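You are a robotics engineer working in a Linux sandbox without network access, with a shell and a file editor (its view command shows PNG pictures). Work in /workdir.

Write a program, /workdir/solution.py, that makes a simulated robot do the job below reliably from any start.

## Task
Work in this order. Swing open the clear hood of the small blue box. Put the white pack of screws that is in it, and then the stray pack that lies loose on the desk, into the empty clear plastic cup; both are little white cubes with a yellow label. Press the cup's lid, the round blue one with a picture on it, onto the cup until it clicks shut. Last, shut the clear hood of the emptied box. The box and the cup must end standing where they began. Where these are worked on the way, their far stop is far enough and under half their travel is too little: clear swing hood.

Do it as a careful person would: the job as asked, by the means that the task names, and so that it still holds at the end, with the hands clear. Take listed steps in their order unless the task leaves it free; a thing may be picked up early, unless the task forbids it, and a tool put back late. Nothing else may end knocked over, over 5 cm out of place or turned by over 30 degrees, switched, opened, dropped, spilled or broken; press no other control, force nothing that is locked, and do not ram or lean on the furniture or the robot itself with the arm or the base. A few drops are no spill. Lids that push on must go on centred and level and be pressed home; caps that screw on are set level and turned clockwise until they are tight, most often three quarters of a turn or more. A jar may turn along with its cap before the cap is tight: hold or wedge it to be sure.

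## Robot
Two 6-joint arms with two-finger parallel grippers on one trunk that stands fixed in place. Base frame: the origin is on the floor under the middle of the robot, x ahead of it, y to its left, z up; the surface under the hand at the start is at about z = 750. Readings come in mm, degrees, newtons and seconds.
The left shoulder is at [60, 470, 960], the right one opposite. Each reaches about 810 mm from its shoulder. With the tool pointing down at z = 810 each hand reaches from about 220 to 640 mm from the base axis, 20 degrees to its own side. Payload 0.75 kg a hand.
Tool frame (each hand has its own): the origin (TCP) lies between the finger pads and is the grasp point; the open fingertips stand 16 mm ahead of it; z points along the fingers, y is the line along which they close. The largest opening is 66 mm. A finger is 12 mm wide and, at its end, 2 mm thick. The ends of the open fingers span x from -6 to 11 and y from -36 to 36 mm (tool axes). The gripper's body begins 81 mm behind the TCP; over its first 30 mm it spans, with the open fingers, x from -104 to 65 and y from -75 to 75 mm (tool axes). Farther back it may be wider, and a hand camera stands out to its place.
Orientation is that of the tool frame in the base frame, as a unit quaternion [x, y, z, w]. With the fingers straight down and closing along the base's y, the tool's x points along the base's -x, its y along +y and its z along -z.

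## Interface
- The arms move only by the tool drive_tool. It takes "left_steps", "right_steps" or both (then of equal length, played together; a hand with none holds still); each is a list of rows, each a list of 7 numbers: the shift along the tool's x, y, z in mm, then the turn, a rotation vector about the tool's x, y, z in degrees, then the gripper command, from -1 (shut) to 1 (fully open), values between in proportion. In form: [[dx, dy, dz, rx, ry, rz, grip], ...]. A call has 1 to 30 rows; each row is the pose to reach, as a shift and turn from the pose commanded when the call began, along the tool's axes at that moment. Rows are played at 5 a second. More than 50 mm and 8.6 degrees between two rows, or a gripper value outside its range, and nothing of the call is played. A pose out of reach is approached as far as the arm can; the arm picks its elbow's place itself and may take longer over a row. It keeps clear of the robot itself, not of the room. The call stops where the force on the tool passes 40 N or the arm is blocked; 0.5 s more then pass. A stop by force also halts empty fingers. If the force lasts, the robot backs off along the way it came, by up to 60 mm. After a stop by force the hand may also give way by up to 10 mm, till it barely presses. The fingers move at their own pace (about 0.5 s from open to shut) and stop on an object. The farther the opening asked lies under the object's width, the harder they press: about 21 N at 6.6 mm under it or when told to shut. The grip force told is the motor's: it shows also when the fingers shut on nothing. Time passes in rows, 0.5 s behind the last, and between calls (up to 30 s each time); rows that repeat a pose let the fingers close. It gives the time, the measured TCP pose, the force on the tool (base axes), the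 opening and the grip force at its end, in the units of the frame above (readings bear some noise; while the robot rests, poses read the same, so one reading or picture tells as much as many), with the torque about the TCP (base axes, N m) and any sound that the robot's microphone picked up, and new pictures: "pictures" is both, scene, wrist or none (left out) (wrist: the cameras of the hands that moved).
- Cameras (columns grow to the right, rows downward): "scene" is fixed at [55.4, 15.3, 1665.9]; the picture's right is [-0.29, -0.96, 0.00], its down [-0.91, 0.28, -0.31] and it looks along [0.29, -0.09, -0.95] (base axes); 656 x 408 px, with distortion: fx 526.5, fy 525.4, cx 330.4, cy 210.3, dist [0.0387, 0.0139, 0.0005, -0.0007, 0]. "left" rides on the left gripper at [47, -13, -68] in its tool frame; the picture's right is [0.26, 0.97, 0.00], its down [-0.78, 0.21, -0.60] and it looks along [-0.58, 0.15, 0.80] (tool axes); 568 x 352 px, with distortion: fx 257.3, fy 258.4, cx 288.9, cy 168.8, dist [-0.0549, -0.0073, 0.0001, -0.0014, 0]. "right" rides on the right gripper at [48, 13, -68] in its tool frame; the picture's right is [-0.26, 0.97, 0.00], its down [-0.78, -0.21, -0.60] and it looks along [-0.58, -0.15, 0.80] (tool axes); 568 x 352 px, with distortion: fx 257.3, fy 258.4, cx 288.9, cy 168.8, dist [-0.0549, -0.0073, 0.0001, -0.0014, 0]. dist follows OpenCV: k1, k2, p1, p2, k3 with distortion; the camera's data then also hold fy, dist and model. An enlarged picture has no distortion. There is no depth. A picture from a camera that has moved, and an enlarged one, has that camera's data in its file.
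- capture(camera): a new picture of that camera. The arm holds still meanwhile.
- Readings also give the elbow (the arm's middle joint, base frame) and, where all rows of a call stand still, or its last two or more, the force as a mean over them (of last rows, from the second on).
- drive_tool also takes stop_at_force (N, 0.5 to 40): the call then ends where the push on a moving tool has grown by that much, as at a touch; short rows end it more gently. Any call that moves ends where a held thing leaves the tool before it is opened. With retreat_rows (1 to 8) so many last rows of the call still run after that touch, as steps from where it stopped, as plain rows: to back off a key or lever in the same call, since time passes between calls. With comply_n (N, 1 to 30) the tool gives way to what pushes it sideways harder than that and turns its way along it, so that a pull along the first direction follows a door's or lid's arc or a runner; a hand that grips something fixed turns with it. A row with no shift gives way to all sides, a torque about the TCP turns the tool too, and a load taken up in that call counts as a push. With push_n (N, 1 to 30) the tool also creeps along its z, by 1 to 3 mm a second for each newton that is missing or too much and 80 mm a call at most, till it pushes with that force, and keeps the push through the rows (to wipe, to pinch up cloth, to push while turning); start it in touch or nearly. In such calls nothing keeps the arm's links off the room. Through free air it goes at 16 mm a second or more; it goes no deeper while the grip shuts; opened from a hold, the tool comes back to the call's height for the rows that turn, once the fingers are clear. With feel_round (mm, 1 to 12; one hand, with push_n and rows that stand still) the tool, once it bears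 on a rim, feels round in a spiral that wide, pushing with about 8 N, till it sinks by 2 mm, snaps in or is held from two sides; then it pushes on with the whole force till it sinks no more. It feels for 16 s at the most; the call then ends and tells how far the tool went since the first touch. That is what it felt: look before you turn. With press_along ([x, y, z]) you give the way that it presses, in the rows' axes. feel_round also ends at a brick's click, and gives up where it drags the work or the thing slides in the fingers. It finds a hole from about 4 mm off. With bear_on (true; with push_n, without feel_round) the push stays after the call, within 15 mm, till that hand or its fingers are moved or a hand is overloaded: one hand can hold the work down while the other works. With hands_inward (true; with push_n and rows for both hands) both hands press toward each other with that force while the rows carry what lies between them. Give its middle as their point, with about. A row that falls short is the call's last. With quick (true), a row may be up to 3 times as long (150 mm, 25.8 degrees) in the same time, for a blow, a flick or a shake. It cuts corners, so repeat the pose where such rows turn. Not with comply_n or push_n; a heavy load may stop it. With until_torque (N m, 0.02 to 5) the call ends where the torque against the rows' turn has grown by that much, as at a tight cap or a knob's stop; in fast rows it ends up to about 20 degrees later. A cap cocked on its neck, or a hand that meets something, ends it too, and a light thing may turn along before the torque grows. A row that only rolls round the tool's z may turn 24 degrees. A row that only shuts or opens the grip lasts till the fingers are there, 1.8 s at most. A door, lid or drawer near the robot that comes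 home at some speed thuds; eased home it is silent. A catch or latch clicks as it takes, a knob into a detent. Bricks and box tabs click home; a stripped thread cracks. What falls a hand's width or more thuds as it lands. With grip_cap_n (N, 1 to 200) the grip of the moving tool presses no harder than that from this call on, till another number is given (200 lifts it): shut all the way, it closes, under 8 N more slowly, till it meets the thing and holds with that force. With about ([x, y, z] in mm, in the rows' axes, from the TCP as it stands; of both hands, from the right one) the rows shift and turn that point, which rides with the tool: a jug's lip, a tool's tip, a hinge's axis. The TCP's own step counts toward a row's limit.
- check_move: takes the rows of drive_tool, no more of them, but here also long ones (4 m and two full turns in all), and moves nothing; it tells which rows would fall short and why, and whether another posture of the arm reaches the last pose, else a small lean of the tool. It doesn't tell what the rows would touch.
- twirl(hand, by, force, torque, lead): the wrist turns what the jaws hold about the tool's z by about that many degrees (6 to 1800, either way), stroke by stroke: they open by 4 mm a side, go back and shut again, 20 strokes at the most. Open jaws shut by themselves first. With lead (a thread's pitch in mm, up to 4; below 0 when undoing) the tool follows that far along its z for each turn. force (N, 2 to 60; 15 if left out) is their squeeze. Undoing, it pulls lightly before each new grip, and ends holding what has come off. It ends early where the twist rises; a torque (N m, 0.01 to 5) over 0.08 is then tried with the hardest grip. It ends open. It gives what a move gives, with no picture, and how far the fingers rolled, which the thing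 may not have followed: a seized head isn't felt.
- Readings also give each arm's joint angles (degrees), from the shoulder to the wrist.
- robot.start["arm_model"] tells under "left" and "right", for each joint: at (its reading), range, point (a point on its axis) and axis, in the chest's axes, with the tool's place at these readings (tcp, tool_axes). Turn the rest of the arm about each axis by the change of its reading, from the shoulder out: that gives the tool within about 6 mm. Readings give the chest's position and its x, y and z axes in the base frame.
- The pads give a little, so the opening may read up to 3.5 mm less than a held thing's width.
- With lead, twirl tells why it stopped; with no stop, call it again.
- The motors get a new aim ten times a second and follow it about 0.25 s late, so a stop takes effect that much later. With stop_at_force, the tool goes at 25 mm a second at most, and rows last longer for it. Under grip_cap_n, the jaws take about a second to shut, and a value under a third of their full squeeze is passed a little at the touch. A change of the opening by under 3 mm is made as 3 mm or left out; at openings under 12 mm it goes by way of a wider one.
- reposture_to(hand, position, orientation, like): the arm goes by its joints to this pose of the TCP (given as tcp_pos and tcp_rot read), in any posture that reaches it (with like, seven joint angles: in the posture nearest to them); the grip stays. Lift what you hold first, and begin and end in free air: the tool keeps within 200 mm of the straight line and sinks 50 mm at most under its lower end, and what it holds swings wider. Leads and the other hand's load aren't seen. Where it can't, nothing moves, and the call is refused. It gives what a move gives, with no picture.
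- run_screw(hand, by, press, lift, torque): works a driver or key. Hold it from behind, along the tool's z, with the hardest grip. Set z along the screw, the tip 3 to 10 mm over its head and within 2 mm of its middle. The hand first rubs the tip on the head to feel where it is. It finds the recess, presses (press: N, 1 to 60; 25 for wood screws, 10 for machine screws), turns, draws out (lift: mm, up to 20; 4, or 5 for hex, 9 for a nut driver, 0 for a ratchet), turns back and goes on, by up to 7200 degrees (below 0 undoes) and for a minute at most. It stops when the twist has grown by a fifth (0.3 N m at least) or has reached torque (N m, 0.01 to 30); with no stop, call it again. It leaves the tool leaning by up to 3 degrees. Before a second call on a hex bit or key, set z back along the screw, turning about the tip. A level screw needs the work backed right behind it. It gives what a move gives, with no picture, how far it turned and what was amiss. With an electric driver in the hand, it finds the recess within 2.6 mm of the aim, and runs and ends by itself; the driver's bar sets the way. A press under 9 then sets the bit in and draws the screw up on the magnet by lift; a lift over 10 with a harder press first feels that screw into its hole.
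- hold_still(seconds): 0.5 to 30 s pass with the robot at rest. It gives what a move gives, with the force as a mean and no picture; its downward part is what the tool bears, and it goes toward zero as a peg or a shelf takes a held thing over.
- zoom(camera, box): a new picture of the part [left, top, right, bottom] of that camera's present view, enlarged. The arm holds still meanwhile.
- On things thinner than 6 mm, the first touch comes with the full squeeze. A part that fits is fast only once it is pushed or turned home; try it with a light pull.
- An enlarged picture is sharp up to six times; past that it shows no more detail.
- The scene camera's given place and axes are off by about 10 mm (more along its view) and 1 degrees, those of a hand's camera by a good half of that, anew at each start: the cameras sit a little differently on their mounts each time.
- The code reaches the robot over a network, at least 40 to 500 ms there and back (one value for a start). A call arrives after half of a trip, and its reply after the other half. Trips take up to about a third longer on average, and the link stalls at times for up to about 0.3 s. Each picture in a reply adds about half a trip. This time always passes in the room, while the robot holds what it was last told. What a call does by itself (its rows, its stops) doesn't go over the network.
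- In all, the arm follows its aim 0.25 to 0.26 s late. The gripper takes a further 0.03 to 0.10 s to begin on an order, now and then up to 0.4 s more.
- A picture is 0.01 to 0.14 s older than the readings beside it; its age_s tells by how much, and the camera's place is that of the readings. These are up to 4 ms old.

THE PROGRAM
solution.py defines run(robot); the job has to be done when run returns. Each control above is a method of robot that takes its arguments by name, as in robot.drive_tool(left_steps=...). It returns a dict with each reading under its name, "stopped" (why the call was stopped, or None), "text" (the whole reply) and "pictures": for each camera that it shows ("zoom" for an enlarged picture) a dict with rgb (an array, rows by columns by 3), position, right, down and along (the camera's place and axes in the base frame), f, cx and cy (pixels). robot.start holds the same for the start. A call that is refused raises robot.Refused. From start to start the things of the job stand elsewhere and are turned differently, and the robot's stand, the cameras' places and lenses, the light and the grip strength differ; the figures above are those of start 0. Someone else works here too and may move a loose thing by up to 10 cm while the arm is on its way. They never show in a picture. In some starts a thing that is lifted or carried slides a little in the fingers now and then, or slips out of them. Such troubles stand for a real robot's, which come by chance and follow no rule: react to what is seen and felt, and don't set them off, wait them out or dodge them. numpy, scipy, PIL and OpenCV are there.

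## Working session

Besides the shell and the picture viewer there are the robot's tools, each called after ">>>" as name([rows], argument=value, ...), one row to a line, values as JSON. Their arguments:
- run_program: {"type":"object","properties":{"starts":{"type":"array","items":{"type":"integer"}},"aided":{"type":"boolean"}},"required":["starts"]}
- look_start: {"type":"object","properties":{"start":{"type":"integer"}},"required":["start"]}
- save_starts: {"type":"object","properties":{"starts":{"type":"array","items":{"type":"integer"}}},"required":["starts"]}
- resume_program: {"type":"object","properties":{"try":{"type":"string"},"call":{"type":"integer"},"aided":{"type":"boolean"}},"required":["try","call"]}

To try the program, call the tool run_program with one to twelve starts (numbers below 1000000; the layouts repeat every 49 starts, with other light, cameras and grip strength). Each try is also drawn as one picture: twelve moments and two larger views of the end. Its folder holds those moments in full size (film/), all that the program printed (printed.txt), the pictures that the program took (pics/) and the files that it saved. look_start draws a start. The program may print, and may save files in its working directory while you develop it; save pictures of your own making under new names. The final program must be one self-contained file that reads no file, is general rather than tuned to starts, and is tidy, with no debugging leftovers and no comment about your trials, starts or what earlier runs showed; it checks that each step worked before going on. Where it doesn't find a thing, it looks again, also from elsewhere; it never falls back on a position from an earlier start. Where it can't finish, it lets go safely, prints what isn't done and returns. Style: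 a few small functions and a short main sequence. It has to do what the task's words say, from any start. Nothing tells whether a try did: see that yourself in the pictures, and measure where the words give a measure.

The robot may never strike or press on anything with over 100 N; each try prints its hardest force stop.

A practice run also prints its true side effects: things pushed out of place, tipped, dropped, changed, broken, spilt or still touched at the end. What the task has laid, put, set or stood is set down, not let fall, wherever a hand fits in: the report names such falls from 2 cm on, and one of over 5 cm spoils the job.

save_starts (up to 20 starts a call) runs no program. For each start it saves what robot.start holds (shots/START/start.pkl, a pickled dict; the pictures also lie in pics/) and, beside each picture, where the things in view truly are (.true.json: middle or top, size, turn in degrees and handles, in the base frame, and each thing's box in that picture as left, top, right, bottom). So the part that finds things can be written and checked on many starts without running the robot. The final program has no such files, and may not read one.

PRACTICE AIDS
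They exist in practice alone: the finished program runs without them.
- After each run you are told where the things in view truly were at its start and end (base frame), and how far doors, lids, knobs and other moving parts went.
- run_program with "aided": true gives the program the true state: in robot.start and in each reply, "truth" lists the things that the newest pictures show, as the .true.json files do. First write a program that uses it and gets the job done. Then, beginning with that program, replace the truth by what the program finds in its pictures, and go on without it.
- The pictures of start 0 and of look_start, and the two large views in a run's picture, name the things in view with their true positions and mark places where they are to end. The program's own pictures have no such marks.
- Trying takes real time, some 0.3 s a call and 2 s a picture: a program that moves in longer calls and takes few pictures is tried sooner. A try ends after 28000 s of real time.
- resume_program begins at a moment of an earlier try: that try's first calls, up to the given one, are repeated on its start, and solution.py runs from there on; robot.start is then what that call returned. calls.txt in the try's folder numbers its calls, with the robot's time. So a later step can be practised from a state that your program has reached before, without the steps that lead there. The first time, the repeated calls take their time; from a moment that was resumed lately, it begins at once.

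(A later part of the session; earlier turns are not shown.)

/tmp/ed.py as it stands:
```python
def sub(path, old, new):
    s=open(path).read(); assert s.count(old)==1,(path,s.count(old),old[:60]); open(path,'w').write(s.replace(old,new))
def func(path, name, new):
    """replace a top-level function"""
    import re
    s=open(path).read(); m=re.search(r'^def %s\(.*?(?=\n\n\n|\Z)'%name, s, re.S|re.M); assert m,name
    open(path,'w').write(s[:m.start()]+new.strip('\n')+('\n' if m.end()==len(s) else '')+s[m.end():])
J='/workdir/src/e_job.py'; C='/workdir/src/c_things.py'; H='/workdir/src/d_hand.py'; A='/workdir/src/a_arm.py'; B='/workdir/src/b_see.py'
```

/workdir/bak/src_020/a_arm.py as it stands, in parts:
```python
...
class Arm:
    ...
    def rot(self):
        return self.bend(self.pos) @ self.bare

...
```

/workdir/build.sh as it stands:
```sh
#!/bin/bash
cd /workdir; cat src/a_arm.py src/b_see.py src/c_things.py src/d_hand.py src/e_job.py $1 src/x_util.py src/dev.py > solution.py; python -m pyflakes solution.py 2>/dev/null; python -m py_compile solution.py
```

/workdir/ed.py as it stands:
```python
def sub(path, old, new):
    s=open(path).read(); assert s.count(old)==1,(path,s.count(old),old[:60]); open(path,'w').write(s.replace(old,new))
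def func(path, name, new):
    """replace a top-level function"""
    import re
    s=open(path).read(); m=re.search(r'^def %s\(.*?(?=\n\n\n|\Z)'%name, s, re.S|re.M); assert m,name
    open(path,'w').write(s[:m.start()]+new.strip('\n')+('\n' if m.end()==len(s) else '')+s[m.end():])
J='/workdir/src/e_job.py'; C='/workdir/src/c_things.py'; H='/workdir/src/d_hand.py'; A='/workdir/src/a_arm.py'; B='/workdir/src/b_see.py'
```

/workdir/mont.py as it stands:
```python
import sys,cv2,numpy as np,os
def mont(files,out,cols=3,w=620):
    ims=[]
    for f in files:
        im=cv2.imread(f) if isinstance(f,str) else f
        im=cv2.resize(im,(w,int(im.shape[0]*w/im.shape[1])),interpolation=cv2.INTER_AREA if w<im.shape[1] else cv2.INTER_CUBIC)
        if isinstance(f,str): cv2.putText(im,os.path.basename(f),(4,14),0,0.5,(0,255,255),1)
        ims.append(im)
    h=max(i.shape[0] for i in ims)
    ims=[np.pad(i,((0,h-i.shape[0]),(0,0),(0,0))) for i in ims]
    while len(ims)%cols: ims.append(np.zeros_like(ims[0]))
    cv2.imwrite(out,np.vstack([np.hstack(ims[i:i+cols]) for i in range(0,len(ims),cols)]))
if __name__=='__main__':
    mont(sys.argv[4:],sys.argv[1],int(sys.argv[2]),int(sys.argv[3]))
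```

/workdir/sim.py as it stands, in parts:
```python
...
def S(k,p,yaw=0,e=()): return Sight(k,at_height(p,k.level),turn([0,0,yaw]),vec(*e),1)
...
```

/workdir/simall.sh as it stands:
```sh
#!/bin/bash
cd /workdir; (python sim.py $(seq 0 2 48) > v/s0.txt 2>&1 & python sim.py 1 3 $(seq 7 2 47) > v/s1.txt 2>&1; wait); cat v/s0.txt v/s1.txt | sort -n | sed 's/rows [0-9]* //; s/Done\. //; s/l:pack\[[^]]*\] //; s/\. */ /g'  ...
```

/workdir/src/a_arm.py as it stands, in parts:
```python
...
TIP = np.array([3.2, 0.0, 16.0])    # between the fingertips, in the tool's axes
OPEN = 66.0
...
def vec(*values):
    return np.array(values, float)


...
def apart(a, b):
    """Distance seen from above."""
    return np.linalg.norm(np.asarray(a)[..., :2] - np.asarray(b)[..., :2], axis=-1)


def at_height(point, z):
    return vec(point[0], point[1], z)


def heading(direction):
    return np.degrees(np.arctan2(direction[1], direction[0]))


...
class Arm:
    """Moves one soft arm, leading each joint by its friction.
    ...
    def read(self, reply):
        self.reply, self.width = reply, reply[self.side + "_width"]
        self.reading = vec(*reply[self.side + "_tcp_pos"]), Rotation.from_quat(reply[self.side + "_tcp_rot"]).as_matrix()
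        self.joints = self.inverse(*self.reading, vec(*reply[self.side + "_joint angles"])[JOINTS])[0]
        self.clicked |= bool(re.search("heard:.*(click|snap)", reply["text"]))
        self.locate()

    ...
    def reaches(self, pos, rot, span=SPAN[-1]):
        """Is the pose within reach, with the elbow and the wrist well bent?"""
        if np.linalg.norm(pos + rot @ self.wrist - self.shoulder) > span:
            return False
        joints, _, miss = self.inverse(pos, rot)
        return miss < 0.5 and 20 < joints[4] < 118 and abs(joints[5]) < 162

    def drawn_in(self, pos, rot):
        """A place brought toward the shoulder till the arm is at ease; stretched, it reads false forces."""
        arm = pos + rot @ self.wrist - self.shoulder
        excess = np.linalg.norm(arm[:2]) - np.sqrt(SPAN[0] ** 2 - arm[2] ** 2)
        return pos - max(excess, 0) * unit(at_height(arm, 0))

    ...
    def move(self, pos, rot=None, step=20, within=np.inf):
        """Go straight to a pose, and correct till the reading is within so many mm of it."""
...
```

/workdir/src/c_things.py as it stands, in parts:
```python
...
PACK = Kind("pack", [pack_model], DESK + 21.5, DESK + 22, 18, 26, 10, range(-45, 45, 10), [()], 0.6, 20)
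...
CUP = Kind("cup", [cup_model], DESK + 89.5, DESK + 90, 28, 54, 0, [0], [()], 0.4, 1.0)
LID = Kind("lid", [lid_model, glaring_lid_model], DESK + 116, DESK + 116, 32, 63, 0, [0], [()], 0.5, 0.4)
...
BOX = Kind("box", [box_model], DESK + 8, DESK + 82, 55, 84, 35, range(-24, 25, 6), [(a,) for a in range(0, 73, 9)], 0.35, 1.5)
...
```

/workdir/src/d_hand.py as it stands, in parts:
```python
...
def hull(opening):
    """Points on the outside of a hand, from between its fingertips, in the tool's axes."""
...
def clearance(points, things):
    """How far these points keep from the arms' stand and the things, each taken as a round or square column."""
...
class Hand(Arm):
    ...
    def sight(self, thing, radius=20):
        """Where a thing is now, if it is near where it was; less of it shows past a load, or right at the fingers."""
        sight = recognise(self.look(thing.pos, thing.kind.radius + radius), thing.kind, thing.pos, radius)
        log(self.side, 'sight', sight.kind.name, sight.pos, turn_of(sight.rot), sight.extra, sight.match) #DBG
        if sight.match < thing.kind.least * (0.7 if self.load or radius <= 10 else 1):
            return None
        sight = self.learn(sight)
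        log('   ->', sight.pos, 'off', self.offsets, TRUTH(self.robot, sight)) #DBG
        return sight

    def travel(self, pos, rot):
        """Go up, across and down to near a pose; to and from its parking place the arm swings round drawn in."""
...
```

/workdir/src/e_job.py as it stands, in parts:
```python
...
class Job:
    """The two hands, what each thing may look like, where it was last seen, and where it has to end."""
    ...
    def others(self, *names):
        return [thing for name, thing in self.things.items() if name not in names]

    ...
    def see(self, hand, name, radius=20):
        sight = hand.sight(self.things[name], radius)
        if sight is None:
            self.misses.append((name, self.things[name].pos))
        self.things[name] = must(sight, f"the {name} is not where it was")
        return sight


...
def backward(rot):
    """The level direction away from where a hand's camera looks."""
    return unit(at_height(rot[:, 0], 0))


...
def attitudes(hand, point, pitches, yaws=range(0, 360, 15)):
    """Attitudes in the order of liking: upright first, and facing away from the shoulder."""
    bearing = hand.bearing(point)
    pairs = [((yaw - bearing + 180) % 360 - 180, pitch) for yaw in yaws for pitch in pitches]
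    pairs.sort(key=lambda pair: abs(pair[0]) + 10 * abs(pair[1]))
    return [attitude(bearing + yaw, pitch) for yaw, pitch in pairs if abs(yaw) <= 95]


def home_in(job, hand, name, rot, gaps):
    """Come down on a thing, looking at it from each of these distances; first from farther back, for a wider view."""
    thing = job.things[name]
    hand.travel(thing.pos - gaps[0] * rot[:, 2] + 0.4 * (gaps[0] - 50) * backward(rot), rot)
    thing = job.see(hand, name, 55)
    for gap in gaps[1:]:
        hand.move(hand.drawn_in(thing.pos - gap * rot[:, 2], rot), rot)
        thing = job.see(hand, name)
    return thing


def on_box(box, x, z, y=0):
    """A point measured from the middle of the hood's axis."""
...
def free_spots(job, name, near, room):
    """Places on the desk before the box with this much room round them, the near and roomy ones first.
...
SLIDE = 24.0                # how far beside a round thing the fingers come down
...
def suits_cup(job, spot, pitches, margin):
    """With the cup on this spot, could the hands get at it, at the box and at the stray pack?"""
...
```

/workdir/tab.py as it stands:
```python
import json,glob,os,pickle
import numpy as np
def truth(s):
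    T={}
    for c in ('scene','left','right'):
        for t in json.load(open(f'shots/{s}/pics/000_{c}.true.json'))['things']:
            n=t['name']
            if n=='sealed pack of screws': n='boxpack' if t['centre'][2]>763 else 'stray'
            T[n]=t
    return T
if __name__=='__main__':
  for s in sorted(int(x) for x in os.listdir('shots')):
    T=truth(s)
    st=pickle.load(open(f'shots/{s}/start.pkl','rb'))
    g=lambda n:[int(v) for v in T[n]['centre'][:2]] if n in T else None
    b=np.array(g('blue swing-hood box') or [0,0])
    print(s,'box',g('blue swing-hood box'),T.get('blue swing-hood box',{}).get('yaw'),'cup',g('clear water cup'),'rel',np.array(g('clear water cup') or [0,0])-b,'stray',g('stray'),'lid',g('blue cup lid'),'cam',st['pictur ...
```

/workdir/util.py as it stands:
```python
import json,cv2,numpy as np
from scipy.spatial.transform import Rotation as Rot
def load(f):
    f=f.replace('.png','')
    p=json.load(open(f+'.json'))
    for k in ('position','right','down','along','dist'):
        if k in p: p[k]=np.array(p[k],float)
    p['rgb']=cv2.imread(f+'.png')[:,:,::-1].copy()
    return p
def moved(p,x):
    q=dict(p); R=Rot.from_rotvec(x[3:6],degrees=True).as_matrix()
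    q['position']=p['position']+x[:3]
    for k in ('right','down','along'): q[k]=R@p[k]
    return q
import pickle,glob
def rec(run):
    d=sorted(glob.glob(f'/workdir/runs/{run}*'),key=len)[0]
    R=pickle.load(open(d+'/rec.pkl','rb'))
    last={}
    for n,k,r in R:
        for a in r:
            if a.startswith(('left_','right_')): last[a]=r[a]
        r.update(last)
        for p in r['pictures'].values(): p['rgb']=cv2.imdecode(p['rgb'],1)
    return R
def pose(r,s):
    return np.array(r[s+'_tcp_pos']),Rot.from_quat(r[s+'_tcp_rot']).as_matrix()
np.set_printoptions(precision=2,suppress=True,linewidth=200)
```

```bash
cd /workdir; python - <<'EOF'
from dv import *
import glob
R=rec('040_start502')
print(R[0][2]['arm_model']['right']['range'])
print(R[168][2]['text'][:600])
# extremes of joint angles over runs
J={'left':[],'right':[]}
for d in sorted(glob.glob('/workdir/runs/03[1-9]*'))[::3]+glob.glob('/workdir/runs/040*502'):
    import pickle
    for n,k,r in pickle.load(open(d+'/rec.pkl','rb')):
        for s in J:
            if s+'_joint angles' in r: J[s].append(r[s+'_joint angles'])
for s in J: print(s,np.min(J[s],0),np.max(J[s],0))
EOF
grep -n 'TROUBLE\|survey' runs/040_start502/log.txt | cut -c1-120; sed -n '/^\[24[7-9]\]/,/^\[275\]/p' runs/040_start502/log.txt | cut -c1-130 | grep right | head -24
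```

```text
[[-175.0, 175.0], [-104.0, 70.0], [0.0, 0.0], [2.0, 178.0], [-175.0, 175.0], [-105.0, 126.0], [-175.0, 175.0]]
time: 382.1
left_tcp_pos: [248.2, 417.8, 1046.9]
left_tcp_rot: [0.071, 0.995, -0.067, -0.016]
left_contact_force: [-1.7, -0.4, -1.0]
left_moment: [-0.02, 0.04, 0.04]
left_width: 66.1
left_gripper_force: 0.1
left_joint angles: [7.5, -30.6, 0.0, 121.4, 7.8, 90.7, -0.8]
left_elbow: [-41.0, 483.1, 1248.0]
right_tcp_pos: [223.8, -320.1, 828.4]
right_tcp_rot: [-0.495, 0.869, -0.011, -0.008]
right_contact_force: [1.1, 3.6, 7.2]
right_moment: [-0.28, 0.17, 0.03]
right_width: 66.1
right_gripper_force: 0.2
right_joint angles: [43.3, -3.7, 0.0, 145.3, -1.5, 39.6, -14.9]
right_elbow: [89.1, -441.9, 1263.0
left [ -38.5  -31.9    0.    31.6 -104.    21.1 -162.3] [ 79.2  63.    0.  129.3 135.9 103.5 152.8]
right [ -32.   -55.4    0.    32.9  -36.8   21.9 -115.8] [ 82.7  61.8   0.  145.3  75.8 107.5 122.6]
7:[15] survey box 758.0 [494.7  44.4 758.7] [15.6 16.7 24.5 28.8 32.9 58.7] TRUE err [22.7 19.4] -0.0
8:[15] survey lid 866.0 [ 454.6 -286.7  867.7] [18.3 21.1 57.3 57.6 78.4 79. ] TRUE err [24.6 13.3] 
9:[15] survey cup 839.5 [ 311.  -170.4  840.3] [23.7 24.9 28.6 32.8 34.6 64.7] TRUE err [21.  14.6] 
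10:[15] survey stray 771.5 [ 311.6 -362.6  771.9] [24.2 38.4 38.7 41.6 42.8 86.5] TRUE err [23.6 12.4] 
152:[133] TROUBLE the stray is not where it was [('hood', 72.0, [462.0, 25.0, 788.0]), ('screws', [291.0, -184.0, 781.0]
158:[147] survey box 758.0 [482.9  44.5 759.1] [15.2 15.4 25.2 27.9 32.4 59.2] TRUE err [20.9 19.5] 72.0
159:[147] survey lid 866.0 [ 454.6 -286.7  867.7] [20.2 20.3 57.2 57.4 78.2 79.1] TRUE err [24.6 13.3] 
160:[147] survey cup 839.5 [ 311.5 -170.5  840.2] [22.7 22.9 24.9 31.9 33.7 60.1] TRUE err [21.5 14.5] 
161:[147] survey stray 771.5 [ 243.5 -305.2  771.9] [49.1 49.7 78.5 80.  97.5 97.6] TRUE err [22.5 12.8] 
187:[168] TROUBLE the right arm was stopped: out of reach [('hood', 72.0, [462.0, 25.0, 788.0]), ('screws', [291.0, -184
193:[182] survey box 758.0 [483.   44.5 759.1] [15.7 15.7 25.1 28.1 34.  59.5] TRUE err [21.  19.5] 72.0
194:[182] survey lid 866.0 [ 454.6 -286.7  867.7] [20.9 21.3 57.8 58.5 78.3 79. ] TRUE err [24.6 13.3] 
195:[182] survey cup 839.5 [ 311.5 -170.5  840.2] [21.8 22.5 25.8 33.8 34.5 58.8] TRUE err [21.5 14.5] 
196:[182] survey stray 771.5 [ 243.5 -305.2  771.9] [50.1 50.2 77.8 79.2 97.6 97.7] TRUE err [22.5 12.8] 
222:[203] TROUBLE the right arm was stopped: out of reach [('hood', 72.0, [462.0, 25.0, 788.0]), ('screws', [291.0, -184
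252:[240] survey box 758.0 [487.2  51.  758.8] [16.7 19.5 26.1 27.8 42.9 55.7] TRUE err [25.2 26. ] 72.0
253:[240] survey lid 866.0 [ 428.5 -297.7  866.3] [27.1 28.7 30.6 33.8 80.8 86. ] TRUE err [-1.5  2.3] 
254:[240] survey cup 839.5 [ 286.8 -186.   840.4] [26.1 30.9 35.1 35.3 37.8 52. ] TRUE err [-3.2 -1. ] 
255:[240] survey stray 771.5 [ 220.4 -318.1  772. ] [39.1 42.2 50.2 62.3 74.3 86.8] TRUE err [-0.6 -0.1] 
298:[275] TROUBLE the cup is not where it was [('hood', 72.0, [462.0, 25.0, 788.0]), ('screws', [291.0, -184.0, 781.0], 
309:[294] survey box 758.0 [483.   44.5 759.1] [14.8 16.  25.  27.7 32.7 59.1] TRUE err [21.  19.5] 72.0
310:[294] survey lid 866.0 [ 454.6 -286.6  867.7] [21.1 21.1 58.3 59.  78.4 79.3] TRUE err [24.6 13.4] 
311:[294] survey cup 839.5 [ 311.4 -170.5  840.2] [20.8 23.6 28.2 32.7 35.2 59.9] TRUE err [21.4 14.5] 
312:[294] survey stray 771.5 [ 460.8 -161.1  772.2] [45.3 46.9 47.7 48.4 72.  95.6] TRUE err [23.8 15.9] 
355:[329] TROUBLE the cup is not where it was [('hood', 72.0, [462.0, 25.0, 788.0]), ('screws', [291.0, -184.0, 781.0], 
390:[371] survey box 758.0 [487.6  49.3 759. ] [17.3 20.6 28.1 29.2 42.6 55.2] TRUE err [25.6 24.3] 72.0
391:[371] survey lid 866.0 [ 429.5 -297.7  866. ] [28.7 30.6 32.6 34.7 80.5 85.8] TRUE err [-0.5  2.3] 
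392:[371] survey cup 839.5 [ 287.2 -185.2  840.3] [29.  33.6 34.2 37.  38.  52.1] TRUE err [-2.8 -0.2] 
393:[371] survey stray 771.5 [ 470.6 -116.6  771.4] [39.  40.9 43.  61.2 71.6 83.7] TRUE err [33.6 22.4] 
450:[419] TROUBLE the stray is not in the cup [('hood', 72.0, [462.0, 25.0, 788.0]), ('screws', [291.0, -184.0, 781.0], 
[255] right swing [ 309.7 -617.2 1010. ] err [ 1.6  0.8 -0.9] low 1010.0
[256] right swing [ 192.2 -305.9 1010. ] err [-0.3 -3.1  1. ] low 1009.85
[257] right move [ 192.2 -305.9 1010. ] err [-1.6 -1.3  0.4] [-0.   0.   0.2] F [-4.4 -7.6 -5.3] w 66.1
[258] right sight cup [ 286.7 -186.   840. ] [ 0.  -0.1 -0. ] [] 0.65
[259] right swing [ 217.8 -319.7  930. ] err [-0.6 -1.7 -2.4] low 929.99
[260] right move [ 217.8 -319.7  926. ] err [ 0.3 -0.8 -0. ] [-0.2  0.  -0.2] F [ 1.6 -0.9  7.6] w 66.1
[261] right sight pack [ 220.6 -314.2  772.5] [ -0.9   2.7 -35.3] [] 0.83
[262] right move [ 239.7 -327.7  858.4] err [ 0.3 -0.6 -1.4] [-0.3  0.1 -0.1] F [2.2 2.2 6. ] w 66.1
[263] right sight pack [ 220.8 -314.3  774.9] [ -2.1   8.1 -35.2] [] 0.81
[264] right move [ 230.4 -321.1  815. ] err [-1.1  0.4 -1. ] [-0.1 -0.1 -0. ] F [3.6 0.6 7.2] w 66.1
[265] right sight pack [ 220.4 -315.1  772.9] [ -2.6   5.8 -35.8] [] 0.77
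[266] right move [ 230.5 -322.4  794.9] err [-0.6  0.1 -1.1] [-0.1  0.1  0.3] F [3.3 2.1 6.4] w 44.0
[267] right move [ 226.3 -319.4  775.6] err [-0.2 -0.2 -0.2] [-0.   0.5 -0.2] F [ 2.9 -0.1  6.8] w 44.0
[268] right grip 0 16 -> 25.2 15.2
[269] right move [ 235.8 -326.2  824.1] err [ 0.4 -0.3 -1.5] [-0.1  0.1  0.3] F [ -2.9   0.5 -11.3] w 25.2
[270] right move [ 236.2 -326.5  930. ] err [-0.5 -1.1  0.4] [0.3 0.  0.1] F [ -0.8   1.3 -11. ] w 25.2
[271] right swing [ 271.  -201.8  944.5] err [-1.7 -0.2 -0.9] low 931.89
[272] right move [ 271.  -201.8  944.5] err [-1.3 -0.  -1.4] [-0.1 -0.1 -0. ] F [-7.1 -8.7 -2. ] w 25.2
[273] right sight cup [ 320.6 -184.7  840.9] [-0.7  4.2 -0.1] [] 0.42
[274] right move [ 320.8 -184.6  894.5] err [-2.5 -0.9 -3.2] [-0.2  0.6 -0.3] F [ -9.9 -10.    0.4] w 25.2
[275] right sight cup [ 339.9 -171.9  840.7] [-2.2  2.8 -0. ] [] 0.23
```

```bash
cd /workdir; cat > /tmp/e2.py <<'EOF'
exec(open('/workdir/ed.py').read())
func(J,'home_in','''
def home_in(job, hand, name, rot, gaps):
    """Come down on a thing along the fingers, looking at it from each of these distances."""
    first = job.things[name].pos - gaps[0] * rot[:, 2]
    wider = first + 0.4 * (gaps[0] - 50) * backward(rot)        # shows more around the thing, but a load would hide it
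    hand.travel(wider if not hand.load and hand.reaches(wider, rot) else first, rot)
    thing = job.see(hand, name, 55)
    for gap in gaps[1:]:
        hand.move(hand.drawn_in(thing.pos - gap * rot[:, 2], rot), rot)
        thing = job.see(hand, name)
    return thing
''')
sub(A,'return miss < 0.5 and 20 < joints[4] < 118 and abs(joints[5]) < 162','return miss < 0.5 and joints[2] < 139 and 20 < joints[4] < 118 and abs(joints[5]) < 162')
sub(A,'with the elbow and the wrist well bent?','with the elbow and the wrist neither stretched nor folded up?')
sub(H,'less of it shows past a load, or right at the fingers."""','just where it is expected, a fainter sight will do."""')
sub(H,'(0.7 if self.load or radius <= 10 else 1)','(0.8 if apart(sight.pos, thing.pos) < 10 else 1)')
EOF
python /tmp/e2.py; ./build.sh; timeout 560 ./simall.sh | grep '| .' | cut -c1-200
```

```text
3 | elbow 38 shut_cup/lay/lay_lid
6 | elbow 40 put/put_in_cup/take_pack
11 cup110r0 cup109r0late | elbow 42 put/put_in_cup/take_pack
22 cup102r10 cup102r10late | elbow 38 put/put_in_cup/take_pack
26 cup143l0 cup143l0late | elbow 39 return_cup/cc/carry_cup
31 cup168l10 cup168l10late | elbow 42 bring_cup/cc/carry_cup
33 cup57l0 cup57l0late | elbow 39 return_cup/cc/carry_cup; stray 4 release/grip/grip
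36 cup68r0 r:stray[-170 -340 ] cup68r0late | elbow 37 cc/carry_cup/release
38 cup188l10 cup200r0 r:stray[-130 -240 ] cup200r0late cup187l20late | elbow 41 bring_cup/cc/carry_cup
39 cup74l0 cup74l0late | elbow 42 put/put_in_cup/take_pack
41 cup113l0 cup113l0late | lid 7 put/put_in_cup/take_pack
44 cup115r20 cup115r20late | elbow 38 put/put_in_cup/take_pack
46 cup39r0 l:stray[ -50 -200 ] cup38r0late | elbow 41 put_in_cup/move_pack/take_pack; lid 7 sd/set_down/travel; stray 7 sd/set_down/travel
```

>>> run_program(starts=[492,514,494,497,499,502], aided=true)

```text
start 492: the program ran to its end; ended at 505 s after 196 calls; force stops 0; side effects: none; picture: runs/041_start492/film.png
truly, at the start (base frame, mm): clear swing hood middle [468.0, 75.0, 803.0], turned to -0.0 degrees (shut 0.0, open 72.0); sealed pack of screws middle [467.0, 75.0, 765.0], turned -90.0 degrees; clear water cup middle [437.0, -6.0, 795.0], turned 179.0 degrees; sealed pack of screws middle [379.0, -285.0, 761.0], turned -128.0 degrees; blue cup lid middle [430.0, -250.0, 863.0], turned -90.0 degrees; blue bottle cap middle [538.0, 279.0, 1061.0], turned -50.0 degrees; white talc bottle middle [430.0, -250.0, 803.0], turned -90.0 degrees; large water bottle middle [538.0, 279.0, 907.0], turned -50.0 degrees; blue swing-hood box middle [479.0, 75.0, 772.0], turned -90.0 degrees; loudspeaker module middle [534.0, -168.0, 755.0], turned -87.0 degrees; white phone battery middle [583.0, -146.0, 755.0], turned -87.0 degrees; opened grey phone middle [597.0, -145.0, 753.0], turned -87.0 degrees; used tissue wad middle [596.0, -201.0, 753.0]; red precision screwdriver middle [609.0, -46.0, 754.0], turned -131.0 degrees; steel wristwatch middle [732.0, 63.0, 899.0], turned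 -62.0 degrees; black main board middle [647.0, -142.0, 755.0], turned -87.0 degrees
truly, at the end (base frame, mm): clear swing hood middle [468.0, 75.0, 803.0], turned to -0.0 degrees (shut 0.0, open 72.0); sealed pack of screws middle [467.0, 75.0, 765.0], turned -90.0 degrees; clear water cup middle [437.0, -6.0, 795.0], turned 179.0 degrees; sealed pack of screws middle [379.0, -285.0, 761.0], turned -128.0 degrees; blue bottle cap middle [538.0, 279.0, 1061.0], turned -50.0 degrees; large water bottle middle [538.0, 279.0, 907.0], turned -50.0 degrees; black head mount plate middle [524.0, -494.0, 758.0], turned -86.0 degrees; short side strap middle [522.0, -459.0, 757.0]; black head strap middle [568.0, -496.0, 759.0]; light blue taped cable middle [536.0, -653.0, 713.0]; blue cup lid middle [430.0, -250.0, 863.0], turned -90.0 degrees; white talc bottle cap middle [430.0, -250.0, 855.0], turned -90.0 degrees
truly, parts that move: clear swing hood turns from 0 (shut) to 72 (open) degrees: -0 at the start, -0 to -0 on the way, -0 at the end; watch bracelet end turns from 0 (shut) to 100 (open) degrees: -0 at the start, -0 to -0 on the way, -0 at the end
Trouble: there is no way for the cup
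Trouble: there is no way for the cup
Trouble: there is no way for the cup
Trouble: there is no way for the cup
Trouble: there is no way for the cup
Trouble: there is no way for the cup
Not done: open the hood, put the box's pack into the cup, put the stray pack into the cup, press the lid onto the cup, bring the cup back, shut the hood, leave the cup where it began

start 514: the program ran to its end; ended at 752 s after 329 calls; force stops 0; side effects: none; picture: runs/041_start514/film.png
truly, at the start (base frame, mm): clear swing hood middle [518.0, 75.0, 803.0], turned to -0.0 degrees (shut 0.0, open 72.0); sealed pack of screws middle [517.0, 75.0, 765.0], turned -90.0 degrees; clear water cup middle [566.0, -44.0, 795.0], turned -1.0 degrees; sealed pack of screws middle [282.0, -263.0, 761.0], turned -30.0 degrees; large water bottle middle [588.0, 279.0, 907.0], turned -50.0 degrees; blue cup lid middle [480.0, -250.0, 863.0], turned -90.0 degrees; blue swing-hood box middle [529.0, 75.0, 772.0], turned -90.0 degrees; white talc bottle middle [480.0, -250.0, 803.0], turned -90.0 degrees
truly, at the end (base frame, mm): clear swing hood middle [514.0, 79.0, 803.0], turned to -0.0 degrees (shut 0.0, open 72.0); sealed pack of screws middle [564.0, -41.0, 780.0], turned -134.0 degrees; clear water cup middle [563.0, -41.0, 795.0], turned -5.0 degrees; sealed pack of screws middle [563.0, -40.0, 803.0], turned -29.0 degrees; large water bottle middle [588.0, 279.0, 907.0], turned -50.0 degrees; black head mount plate middle [574.0, -494.0, 758.0], turned -86.0 degrees; short side strap middle [572.0, -459.0, 757.0]; white talc bottle cap middle [480.0, -250.0, 855.0], turned -90.0 degrees
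truly, parts that move: clear swing hood turns from 0 (shut) to 72 (open) degrees: -0 at the start, -0 to 72 on the way, -0 at the end; watch bracelet end turns from 0 (shut) to 100 (open) degrees: -0 at the start, -0 to -0 on the way, -0 at the end
Trouble: the cup is not where it was
Done.

start 494: the program ran to its end; ended at 531 s after 241 calls; force stops 1, the hardest at 40 N; side effects: none; picture: runs/041_start494/film.png
truly, at the start (base frame, mm): clear swing hood middle [468.0, 75.0, 803.0], turned to -0.0 degrees (shut 0.0, open 72.0); sealed pack of screws middle [467.0, 75.0, 765.0], turned -90.0 degrees; clear water cup middle [394.0, -167.0, 795.0], turned -61.0 degrees; sealed pack of screws middle [286.0, -129.0, 761.0], turned -5.0 degrees; blue cup lid middle [430.0, -250.0, 863.0], turned -90.0 degrees; white talc bottle middle [430.0, -250.0, 803.0], turned -90.0 degrees; blue bottle cap middle [538.0, 279.0, 1061.0], turned -50.0 degrees; large water bottle middle [538.0, 279.0, 907.0], turned -50.0 degrees; blue swing-hood box middle [479.0, 75.0, 772.0], turned -90.0 degrees; loudspeaker module middle [534.0, -168.0, 755.0], turned -87.0 degrees; white phone battery middle [583.0, -146.0, 755.0], turned -87.0 degrees; opened grey phone middle [597.0, -145.0, 753.0], turned -87.0 degrees; used tissue wad middle [596.0, -201.0, 753.0]; red precision screwdriver middle [609.0, -46.0, 754.0], turned -131.0 degrees
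truly, at the end (base frame, mm): clear swing hood middle [466.0, 75.0, 803.0], turned to -0.0 degrees (shut 0.0, open 72.0); clear water cup middle [386.0, -167.0, 795.0], turned -62.0 degrees; blue bottle cap middle [538.0, 279.0, 1061.0], turned -50.0 degrees; large water bottle middle [538.0, 279.0, 907.0], turned -50.0 degrees; black head mount plate middle [524.0, -494.0, 758.0], turned -86.0 degrees; short side strap middle [522.0, -459.0, 757.0]; black head strap middle [568.0, -496.0, 759.0]; light blue taped cable middle [536.0, -653.0, 713.0]; white talc bottle cap middle [430.0, -250.0, 855.0], turned -90.0 degrees
truly, parts that move: clear swing hood turns from 0 (shut) to 72 (open) degrees: -0 at the start, -0 to 72 on the way, -0 at the end; watch bracelet end turns from 0 (shut) to 100 (open) degrees: -0 at the start, -0 to -0 on the way, -0 at the end
Done.

start 497: the program ran to its end; ended at 488 s after 258 calls; force stops 0; side effects: none; picture: runs/041_start497/film.png
truly, at the start (base frame, mm): clear swing hood middle [468.0, 25.0, 803.0], turned to -0.0 degrees (shut 0.0, open 72.0); sealed pack of screws middle [467.0, 25.0, 765.0], turned -90.0 degrees; clear water cup middle [379.0, -175.0, 795.0], turned 100.0 degrees; sealed pack of screws middle [304.0, -185.0, 761.0], turned 147.0 degrees; large water bottle middle [538.0, 229.0, 907.0], turned -50.0 degrees; blue cup lid middle [430.0, -300.0, 863.0], turned -90.0 degrees; blue swing-hood box middle [479.0, 25.0, 772.0], turned -90.0 degrees; white talc bottle middle [430.0, -300.0, 803.0], turned -90.0 degrees; red precision screwdriver middle [609.0, -96.0, 754.0], turned -131.0 degrees; steel wristwatch middle [732.0, 12.0, 899.0], turned -62.0 degrees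; loudspeaker module middle [534.0, -218.0, 755.0], turned -87.0 degrees; small black screwdriver middle [654.0, -7.0, 753.0], turned 58.0 degrees; watch bracelet end middle [760.0, 28.0, 897.0], turned to -0.0 degrees (shut 0.0, open 100.0); blue pry stick middle [673.0, -35.0, 753.0], turned -120.0 degrees; clear tool bag middle [675.0, -31.0, 755.0]
truly, at the end (base frame, mm): clear swing hood middle [472.0, 25.0, 803.0], turned to 0.0 degrees (shut 0.0, open 72.0); clear water cup middle [377.0, -173.0, 795.0], turned 101.0 degrees; black head mount plate middle [524.0, -545.0, 758.0], turned -86.0 degrees; short side strap middle [522.0, -509.0, 757.0]; large water bottle middle [538.0, 229.0, 907.0], turned -50.0 degrees; white talc bottle cap middle [430.0, -300.0, 855.0], turned -90.0 degrees; black head strap middle [568.0, -547.0, 759.0]; white talc bottle middle [430.0, -300.0, 803.0], turned -90.0 degrees; light blue taped cable middle [536.0, -703.0, 713.0]
truly, parts that move: clear swing hood turns from 0 (shut) to 72 (open) degrees: -0 at the start, -0 to 72 on the way, 0 at the end; watch bracelet end turns from 0 (shut) to 100 (open) degrees: -0 at the start, -0 to -0 on the way, -0 at the end
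Done.

start 499: the program ran to its end; ended at 511 s after 269 calls; force stops 0; side effects: none; picture: runs/041_start499/film.png
truly, at the start (base frame, mm): clear swing hood middle [518.0, 75.0, 803.0], turned to -0.0 degrees (shut 0.0, open 72.0); sealed pack of screws middle [517.0, 75.0, 765.0], turned -90.0 degrees; clear water cup middle [408.0, -180.0, 795.0], turned -30.0 degrees; sealed pack of screws middle [308.0, -332.0, 761.0], turned -63.0 degrees; blue bottle cap middle [588.0, 279.0, 1061.0], turned -50.0 degrees; blue cup lid middle [480.0, -250.0, 863.0], turned -90.0 degrees; blue swing-hood box middle [529.0, 75.0, 772.0], turned -90.0 degrees; large water bottle middle [588.0, 279.0, 907.0], turned -50.0 degrees; white talc bottle middle [480.0, -250.0, 803.0], turned -90.0 degrees; red precision screwdriver middle [659.0, -46.0, 754.0], turned -131.0 degrees
truly, at the end (base frame, mm): clear swing hood middle [516.0, 76.0, 803.0], turned to -0.0 degrees (shut 0.0, open 72.0); clear water cup middle [403.0, -185.0, 795.0], turned -36.0 degrees; blue bottle cap middle [588.0, 279.0, 1061.0], turned -50.0 degrees; large water bottle middle [588.0, 279.0, 907.0], turned -50.0 degrees; black head mount plate middle [574.0, -495.0, 758.0], turned -86.0 degrees; short side strap middle [572.0, -459.0, 757.0]; white talc bottle cap middle [480.0, -250.0, 855.0], turned -90.0 degrees
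truly, parts that move: clear swing hood turns from 0 (shut) to 72 (open) degrees: -0 at the start, -0 to 72 on the way, -0 at the end; watch bracelet end turns from 0 (shut) to 100 (open) degrees: -0 at the start, -0 to -0 on the way, -0 at the end
Trouble: the stray is not where it was
Done.

start 502: the program ran to its end; ended at 582 s after 276 calls; force stops 0; side effects: none; picture: runs/041_start502/film.png
truly, at the start (base frame, mm): clear swing hood middle [468.0, 25.0, 803.0], turned to -0.0 degrees (shut 0.0, open 72.0); sealed pack of screws middle [467.0, 25.0, 765.0], turned -90.0 degrees; clear water cup middle [290.0, -185.0, 795.0], turned -46.0 degrees; sealed pack of screws middle [288.0, -375.0, 761.0], turned -125.0 degrees; blue cup lid middle [430.0, -300.0, 863.0], turned -90.0 degrees; blue swing-hood box middle [479.0, 25.0, 772.0], turned -90.0 degrees; blue bottle cap middle [538.0, 229.0, 1061.0], turned -50.0 degrees; large water bottle middle [538.0, 229.0, 907.0], turned -50.0 degrees; white talc bottle middle [430.0, -300.0, 803.0], turned -90.0 degrees; red precision screwdriver middle [609.0, -96.0, 754.0], turned -131.0 degrees; loudspeaker module middle [534.0, -218.0, 755.0], turned -87.0 degrees; white phone battery middle [583.0, -196.0, 755.0], turned -87.0 degrees; opened grey phone middle [597.0, -195.0, 753.0], turned -87.0 degrees
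truly, at the end (base frame, mm): clear swing hood middle [465.0, 26.0, 803.0], turned to -0.0 degrees (shut 0.0, open 72.0); clear water cup middle [289.0, -185.0, 795.0], turned -46.0 degrees; blue bottle cap middle [538.0, 229.0, 1061.0], turned -50.0 degrees; black head mount plate middle [524.0, -545.0, 758.0], turned -86.0 degrees; large water bottle middle [538.0, 229.0, 907.0], turned -50.0 degrees; white talc bottle cap middle [430.0, -300.0, 855.0], turned -90.0 degrees; short side strap middle [522.0, -509.0, 757.0]; black head strap middle [568.0, -547.0, 759.0]; white talc bottle middle [430.0, -300.0, 803.0], turned -90.0 degrees; light blue taped cable middle [536.0, -703.0, 713.0]
truly, parts that move: clear swing hood turns from 0 (shut) to 72 (open) degrees: -0 at the start, -0 to 72 on the way, -0 at the end; watch bracelet end turns from 0 (shut) to 100 (open) degrees: -0 at the start, -0 to -0 on the way, -0 at the end
Trouble: the pack is not where it was
Done.
```

```bash
cd /workdir; grep -E 'survey|->|TROUBLE' runs/041_start492/log.txt | cut -c1-130 | head -22; cat sim.py
```

```text
[15] survey box 758.0 [476.7  85.1 758.4] [10.1 11.2 18.  28.5 58.9 60.1] TRUE err [ 4.7 10.1] -0.0
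[15] survey lid 866.0 [ 436.4 -240.2  865.5] [22.7 23.1 43.  46.7 79.7 80.1] TRUE err [6.4 9.8] 
[15] survey cup 839.5 [442.1   2.1 840.9] [19.6 24.4 26.2 26.7 31.6 71.8] TRUE err [5.1 8.1] 
[15] survey stray 771.5 [ 388.8 -273.8  772.5] [30.4 42.2 43.4 52.2 85.  85.6] TRUE err [ 9.8 11.2] 
[19]    -> [474.   84.5 758. ] off [ 0.   0.1  0.1 -2.4 -0.3 -0.5] TRUE err [2.  9.5] -0.0
[22]    -> [480.   84.9 758. ] off [-0.1  0.2  0.2 -3.1 -0.6  1.3] TRUE err [8.  9.9] -0.0
[26]    -> [450.1   8.5 839.5] off [-0.1  0.2  0.2 -3.2 -0.4  1.6] TRUE err [13.1 14.5] 
[26] TROUBLE there is no way for the cup [('hood', -0.0, [472.0, 75.0, 788.0]), ('screws', [467.0, 75.0, 765.0], 0), ('cup', [437.
[38] survey box 758.0 [476.7  85.1 758.4] [10.1 11.5 19.2 28.8 59.4 59.9] TRUE err [ 4.7 10.1] -0.0
[38] survey lid 866.0 [ 436.4 -240.2  865.5] [22.8 23.1 43.1 47.3 79.7 80. ] TRUE err [6.4 9.8] 
[38] survey cup 839.5 [442.1   2.  841. ] [20.2 23.6 27.1 29.1 31.8 72.1] TRUE err [5.1 8. ] 
[38] survey stray 771.5 [ 388.8 -273.8  772.6] [47.4 47.5 74.  74.8 97.9 98.1] TRUE err [ 9.8 11.2] 
[42]    -> [480.6  86.5 758. ] off [-0.1  0.3  0.3 -3.4 -0.6  1.4] TRUE err [ 8.6 11.5] -0.0
[45]    -> [480.3  85.3 758. ] off [-0.1  0.2  0.3 -3.3 -0.8  0.9] TRUE err [ 8.3 10.3] -0.0
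[49]    -> [450.3   7.2 839.5] off [-0.1  0.2  0.3 -3.3 -0.6  1.1] TRUE err [13.3 13.2] 
[49] TROUBLE there is no way for the cup [('hood', -0.0, [472.0, 75.0, 788.0]), ('screws', [467.0, 75.0, 765.0], 0), ('cup', [437.
[61] survey box 758.0 [476.7  85.1 758.4] [ 9.6  9.9 18.6 29.7 59.  60.1] TRUE err [ 4.7 10.1] -0.0
[61] survey lid 866.0 [ 436.4 -240.2  865.5] [22.9 22.9 43.1 47.3 79.7 80.1] TRUE err [6.4 9.8] 
[61] survey cup 839.5 [442.1   2.1 841. ] [20.3 26.1 26.6 27.4 30.9 71.1] TRUE err [5.1 8.1] 
[61] survey stray 771.5 [ 388.8 -273.8  772.6] [47.  47.6 73.9 74.7 97.9 98. ] TRUE err [ 9.8 11.2] 
[65]    -> [480.6  85.9 758. ] off [-0.1  0.3  0.3 -3.4 -0.7  1. ] TRUE err [ 8.6 10.9] -0.0
[68]    -> [480.4  85.9 758. ] off [-0.2  0.2  0.3 -3.4 -0.8  0.8] TRUE err [ 8.4 10.9] -0.0
"""Kinematic dry run of the whole job with true positions: reach, wrist singularity, clearances."""
import sys,pickle,time,traceback
from tab import truth
def log(*a): pass
def TRUTH(*a): return ''
def STATE(*a): return []
def LOOK(*a): pass
for f in ('a_arm','b_see','c_things','d_hand','e_job'): exec(open(f'/workdir/src/{f}.py').read())
np.set_printoptions(precision=0,suppress=True)
FRICTION={1:np.zeros(6),-1:np.zeros(6)}; STIFFNESS=1e9
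class Rb:
    class Refused(Exception): pass
    def __init__(s,n):
        s.start=pickle.load(open(f'shots/{n}/start.pkl','rb')); s.r={k:v for k,v in s.start.items() if k.startswith(('left_','right_'))}
        s.arms={a:Arm(s,a) for a in ('left','right')}; s.notes={}; s.rows=0; s.heard=''
    def note(s,k,v):
        fr=[f.name for f in traceback.extract_stack() if f.name not in ('note','drive_tool','send','follow','move','<module>','run','attempt','<lambda>','one','wrap')]
        if v<s.notes.get(k,(1e9,))[0]: s.notes[k]=(v,'/'.join(fr[-3:]))
    def drive_tool(s,left_steps=None,right_steps=None,**k):
        side='left' if left_steps else 'right'; rows=np.array(left_steps or right_steps); a=s.arms[side]; p0,r0=a.pos,a.rot; pp,rr=p0,r0
        hand=getattr(s.job,side); text=s.heard; s.heard=''
        for row in rows:
            p,r=p0+r0@row[:3],r0@turn(row[3:6]); s.rows+=1
            if np.linalg.norm(p-pp)>50 or np.linalg.norm(turn_of(r@rr.T))>8.6: raise s.Refused('step')
            pp,rr=p,r; q,_,miss=a.inverse(p,r,a.joints); s.note('jump',-np.abs(q-a.joints).max()); a.joints=q
            if miss>1: text+='out of reach'
            s.note('wrist',q[4]); s.note('elbow',q[2])
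            w=33*(row[6]+1); pts=p+(hull(max(w,s.r[side+'_width']))+TIP)@r.T
            s.note('mount',clearance(pts,[])); s.note('desk',pts[:,2].min()-DESK)
            for n,t in s.W.items():
                if n=='bottle':
                    d=np.maximum(apart(pts,t.pos)-np.interp(pts[:,2],(980,1050),(43,17)),pts[:,2]-1068).min(); s.note(n,d)
                elif not(hand.load and hand.load.name==n) and not(n==s.focus or {n,s.focus}<={'box','pack'} or {n,s.focus}=={'lid','stand'}): s.note(n,clearance(pts,[t]))
        a.locate()
        w=33*(rows[-1][6]+1)
        if w==0 and 'grip_cap_n' in k: w=s.job.things[s.focus].kind.width-1
        elif w==0 and hand.load: w=s.r[side+'_width']
        s.r.update({side+'_tcp_pos':a.pos,side+'_tcp_rot':Rotation.from_matrix(a.rot).as_quat(),side+'_joint angles':np.insert(a.joints,2,0),side+'_width':w,side+'_contact_force':[0,0,0]})
        if hand.load and hand.load.name in s.W: s.W[hand.load.name]=s.W[hand.load.name]._replace(pos=a.pos+a.rot@hand.load.offset)
        return {**s.r,'stopped':None,'text':text}
def S(k,p,yaw=0,e=()): return Sight(k,at_height(p,k.level),turn([0,0,yaw]),vec(*e),1)
def one(n,mod=None):
    rb=Rb(n); T=truth(n); b=T['clear swing hood']['pivot'] if 'clear swing hood' in T else [522,75,0]
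    W=rb.W={'box':S(BOX,b,0,[0]),'lid':S(LID,[b[0]+7-49,b[1]-325]),'cup':S(CUP,T['clear water cup']['centre']),'stray':S(PACK,T['stray']['centre'],(T['stray']['yaw']+45)%90-45),'bottle':S(CUP,[b[0]+66,b[1]+204]),'pack':S(BOXED,[b[0]-5,b[1]])}
    if mod: mod(W)
    rb.focus=None; G=globals(); O={k:G[k] for k in ('Job','survey','twist_hood','roll_hood','press_lid','snap','release','put_in_cup','lay_lid','carry_cup','set_down','home_in','view_box','print') if k in G}; out=[]
    class J(Job):
        def __init__(s,r): super().__init__(r); rb.job=s
        def see(s,hand,name,radius=20):
            rb.focus=name; t=W[name]; t=t._replace(kind=s.things[name].kind,pos=at_height(t.pos,s.things[name].kind.level)); hand.seen[t.kind.name]=np.c_[np.zeros((5,6)),np.r_[t.pos,0,0]]
            v=hand.camera.moved(hand.pos,hand.rot); px=v.pixel(t.pos); rb.note('inview',min(px.min(),(v.size-px).min())/v.scale(t.pos)-t.kind.radius)
            s.things[name]=t; return t
    def survey(job,v):
        job.things.update({k:W[k] for k in job.wanted}); view_box(job); job.see(overlook(job,W['cup'].pos),'cup')
    def tw(job,a,p):
        O['twist_hood'](job,a,p); W['box']=W['box']._replace(extra=vec(max(0,W['box'].extra[0]+a[0]-a[-1]))); job.left.clicked=a is SHUTTING
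    def ro(job,a,b): O['roll_hood'](job,a,b); W['box']=W['box']._replace(extra=vec(np.clip(W['box'].extra[0]+b-a,3,72)))
    def pr(job): O['press_lid'](job); job.right.clicked=True
    def sn(view,model,pos,rot,*a): return Sight(None,pos,rot,(),1)
    def put(job,name): O['put_in_cup'](job,name); del W[name]
    def lay(job): W['stand']=W['lid']._replace(kind=STAND); O['lay_lid'](job); del W['lid']
    def cc(job,sp,h,r):
        p=W["cup"].pos; O["carry_cup"](job,sp,h,r); out.append("cup%d%s%.0f%s"%(apart(p,W["cup"].pos),h.side[0],abs(np.degrees(np.arcsin(r[2,0]))),"late" if job.left.clicked else "" if "lid" in W else "back"))
    def sd(job,hand):
        name=hand.load.name; O['set_down'](job,hand); W[name]=job.things[name]; out.append('%s:%s%s'%(hand.side[0],name,(W[name].pos-W['box'].pos)[:2]))
    def hi(job,hand,name,*a): rb.focus=name; return O['home_in'](job,hand,name,*a)
    def vb(job): rb.focus='box'; return O['view_box'](job)
    G.update(Job=J,survey=survey,twist_hood=tw,roll_hood=ro,press_lid=pr,snap=sn,put_in_cup=put,lay_lid=lay,carry_cup=cc,set_down=sd,home_in=hi,view_box=vb,print=lambda *a:out.append(' '.join(map(str,a))))
    Hand.look=lambda *a:None; G['shows_in_cup']=lambda *a:True; G['recognise']=lambda v,k,p,*a:S(k,p)
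    try: run(rb)
    finally: G.update(O); del G['print']
    lim={'jump':-15,'wrist':12,'elbow':42,'desk':1,'mount':4,'inview':-15,'bottle':25,'cup':3}
    return '%s %s rows %d | %s'%(n,' '.join(dict.fromkeys(out)),rb.rows,'; '.join('%s %.0f %s'%(k,*v) for k,v in rb.notes.items() if v[0]<lim.get(k,8)))
if __name__=='__main__':
    for n in [int(a) for a in sys.argv[1:]] or [s for s in range(49) if s!=5]: print(one(n),flush=True)
```

```bash
cd /workdir; grep -E 'survey|->|TROUBLE' runs/040_start492/log.txt | cut -c1-130 | head -9; cat > t20.py <<'EOF'
from sim import *
from dv import rec
R=rec('041_start492')
class Rb2: start=R[0][2]
job=Job.__new__(Job); job.troubles=0; job.left,job.right=Arm(Rb2,'left'),Arm(Rb2,'right')
job.things={'box':S(BOX,[480,85],0,[0]),'lid':S(LID,[440,-240]),'cup':S(CUP,[450.1,8.5]),'stray':S(PACK,[392,-274],-38)}; job.untouched=True
cup=job.things['cup']; play=(vec(6, 10, 0), vec(-8, -4, 0), vec(5, -8, 0))
spots=list(islice((spot for spot in free_spots(job,"cup",cup.pos,65) if all(suits_cup(job,spot+shift,[0],20) for shift in play)),6))
print(spots)
for hand in (job.right,job.left):
  for pitch in (0,10,20,30):
    out=[]
    for rot in attitudes(hand,cup.pos,[pitch]):
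        tcp=at_height(cup.pos,830)-rot@TIP
        nar=hull(OPEN)+TIP
        c=min(clearance(tcp+b*backward(rot)+nar@rot.T,job.others('cup')) for b in (0,SLIDE))
        out.append('%d:%.0f%s'%(heading(-rot[:,0]),c,'+' if hand.reaches(tcp,rot,586) else '-'))
    print(hand.side,pitch,' '.join(out))
EOF
python t20.py
```

```text
[15] survey box 758.0 [476.7  85.1 758.4] [10.  11.1 18.1 28.5 58.9 60. ] TRUE err [ 4.7 10.1] -0.0
[15] survey lid 866.0 [ 436.4 -240.2  865.5] [22.7 23.1 43.1 46.7 79.7 80.1] TRUE err [6.4 9.8] 
[15] survey cup 839.5 [442.1   2.1 840.9] [19.2 24.8 26.3 26.7 31.5 71.8] TRUE err [5.1 8.1] 
[15] survey stray 771.5 [ 388.8 -273.8  772.5] [30.4 42.2 43.4 52.2 85.  85.6] TRUE err [ 9.8 11.2] 
[19]    -> [473.4  84.1 758. ] off [ 0.   0.1  0.1 -2.2 -0.3 -0.4] TRUE err [1.4 9.1] -0.0
[22]    -> [479.7  84.4 758. ] off [-0.1  0.2  0.2 -3.  -0.7  1.2] TRUE err [7.7 9.4] -0.0
[26]    -> [449.3   6.6 839.5] off [-0.1  0.2  0.2 -3.  -0.5  1.4] TRUE err [12.3 12.6] 
[33]    -> [438.5  -6.4 839.5] off [ 0.   0.2  0.1  0.9 -1.7  0.4] TRUE err [ 1.5 -0.4] 
[35]    -> [440.1  -1.  839.5] off [ 0.1  0.3  0.1  1.3 -2.5  0.9] TRUE err [3.1 5. ] 
[]
right 0 45:11- 59:17- 29:5- 75:24- 14:-0- 90:22- 0:0- 105:14- -14:-2- 119:9- -29:-2- 135:6-
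right 10 45:13- 59:20- 29:5- 75:28- 14:-0- 90:26- 0:0- 105:17- -14:-1- 119:10- -29:-3- 135:7-
right 20 45:14+ 59:23+ 29:5+ 75:31+ 14:-0+ 90:30+ 0:0+ 105:20+ -14:-0- 119:12- -29:-4- 135:7-
right 30 44:14+ 59:23+ 29:6+ 75:32+ 14:0+ 90:30+ 0:0+ 105:21+ -14:0+ 119:13- -29:-4- 135:7-
left 0 -45:-2- -60:-2- -30:-2- -75:-2- -15:-2- -90:6- 0:0- -105:12- 15:-0- -119:2- 30:5- -135:-2- 45:11-
left 10 -45:-3+ -60:-3+ -30:-3+ -75:-2+ -15:-1+ -90:5+ 0:0- -105:12- 15:-0- -119:2- 30:5- -135:-3- 45:13-
left 20 -45:-4+ -60:-4+ -30:-4+ -75:-2+ -15:-0+ -90:3+ 0:0+ -105:10+ 15:-0+ -119:2- 30:5- -135:-4- 45:14-
left 30 -45:-4+ -60:-4+ -30:-4+ -75:-2+ -15:0+ -90:2+ 0:0+ -105:8+ 15:0+ -119:2+ 30:6- -135:-4- 45:14-
```

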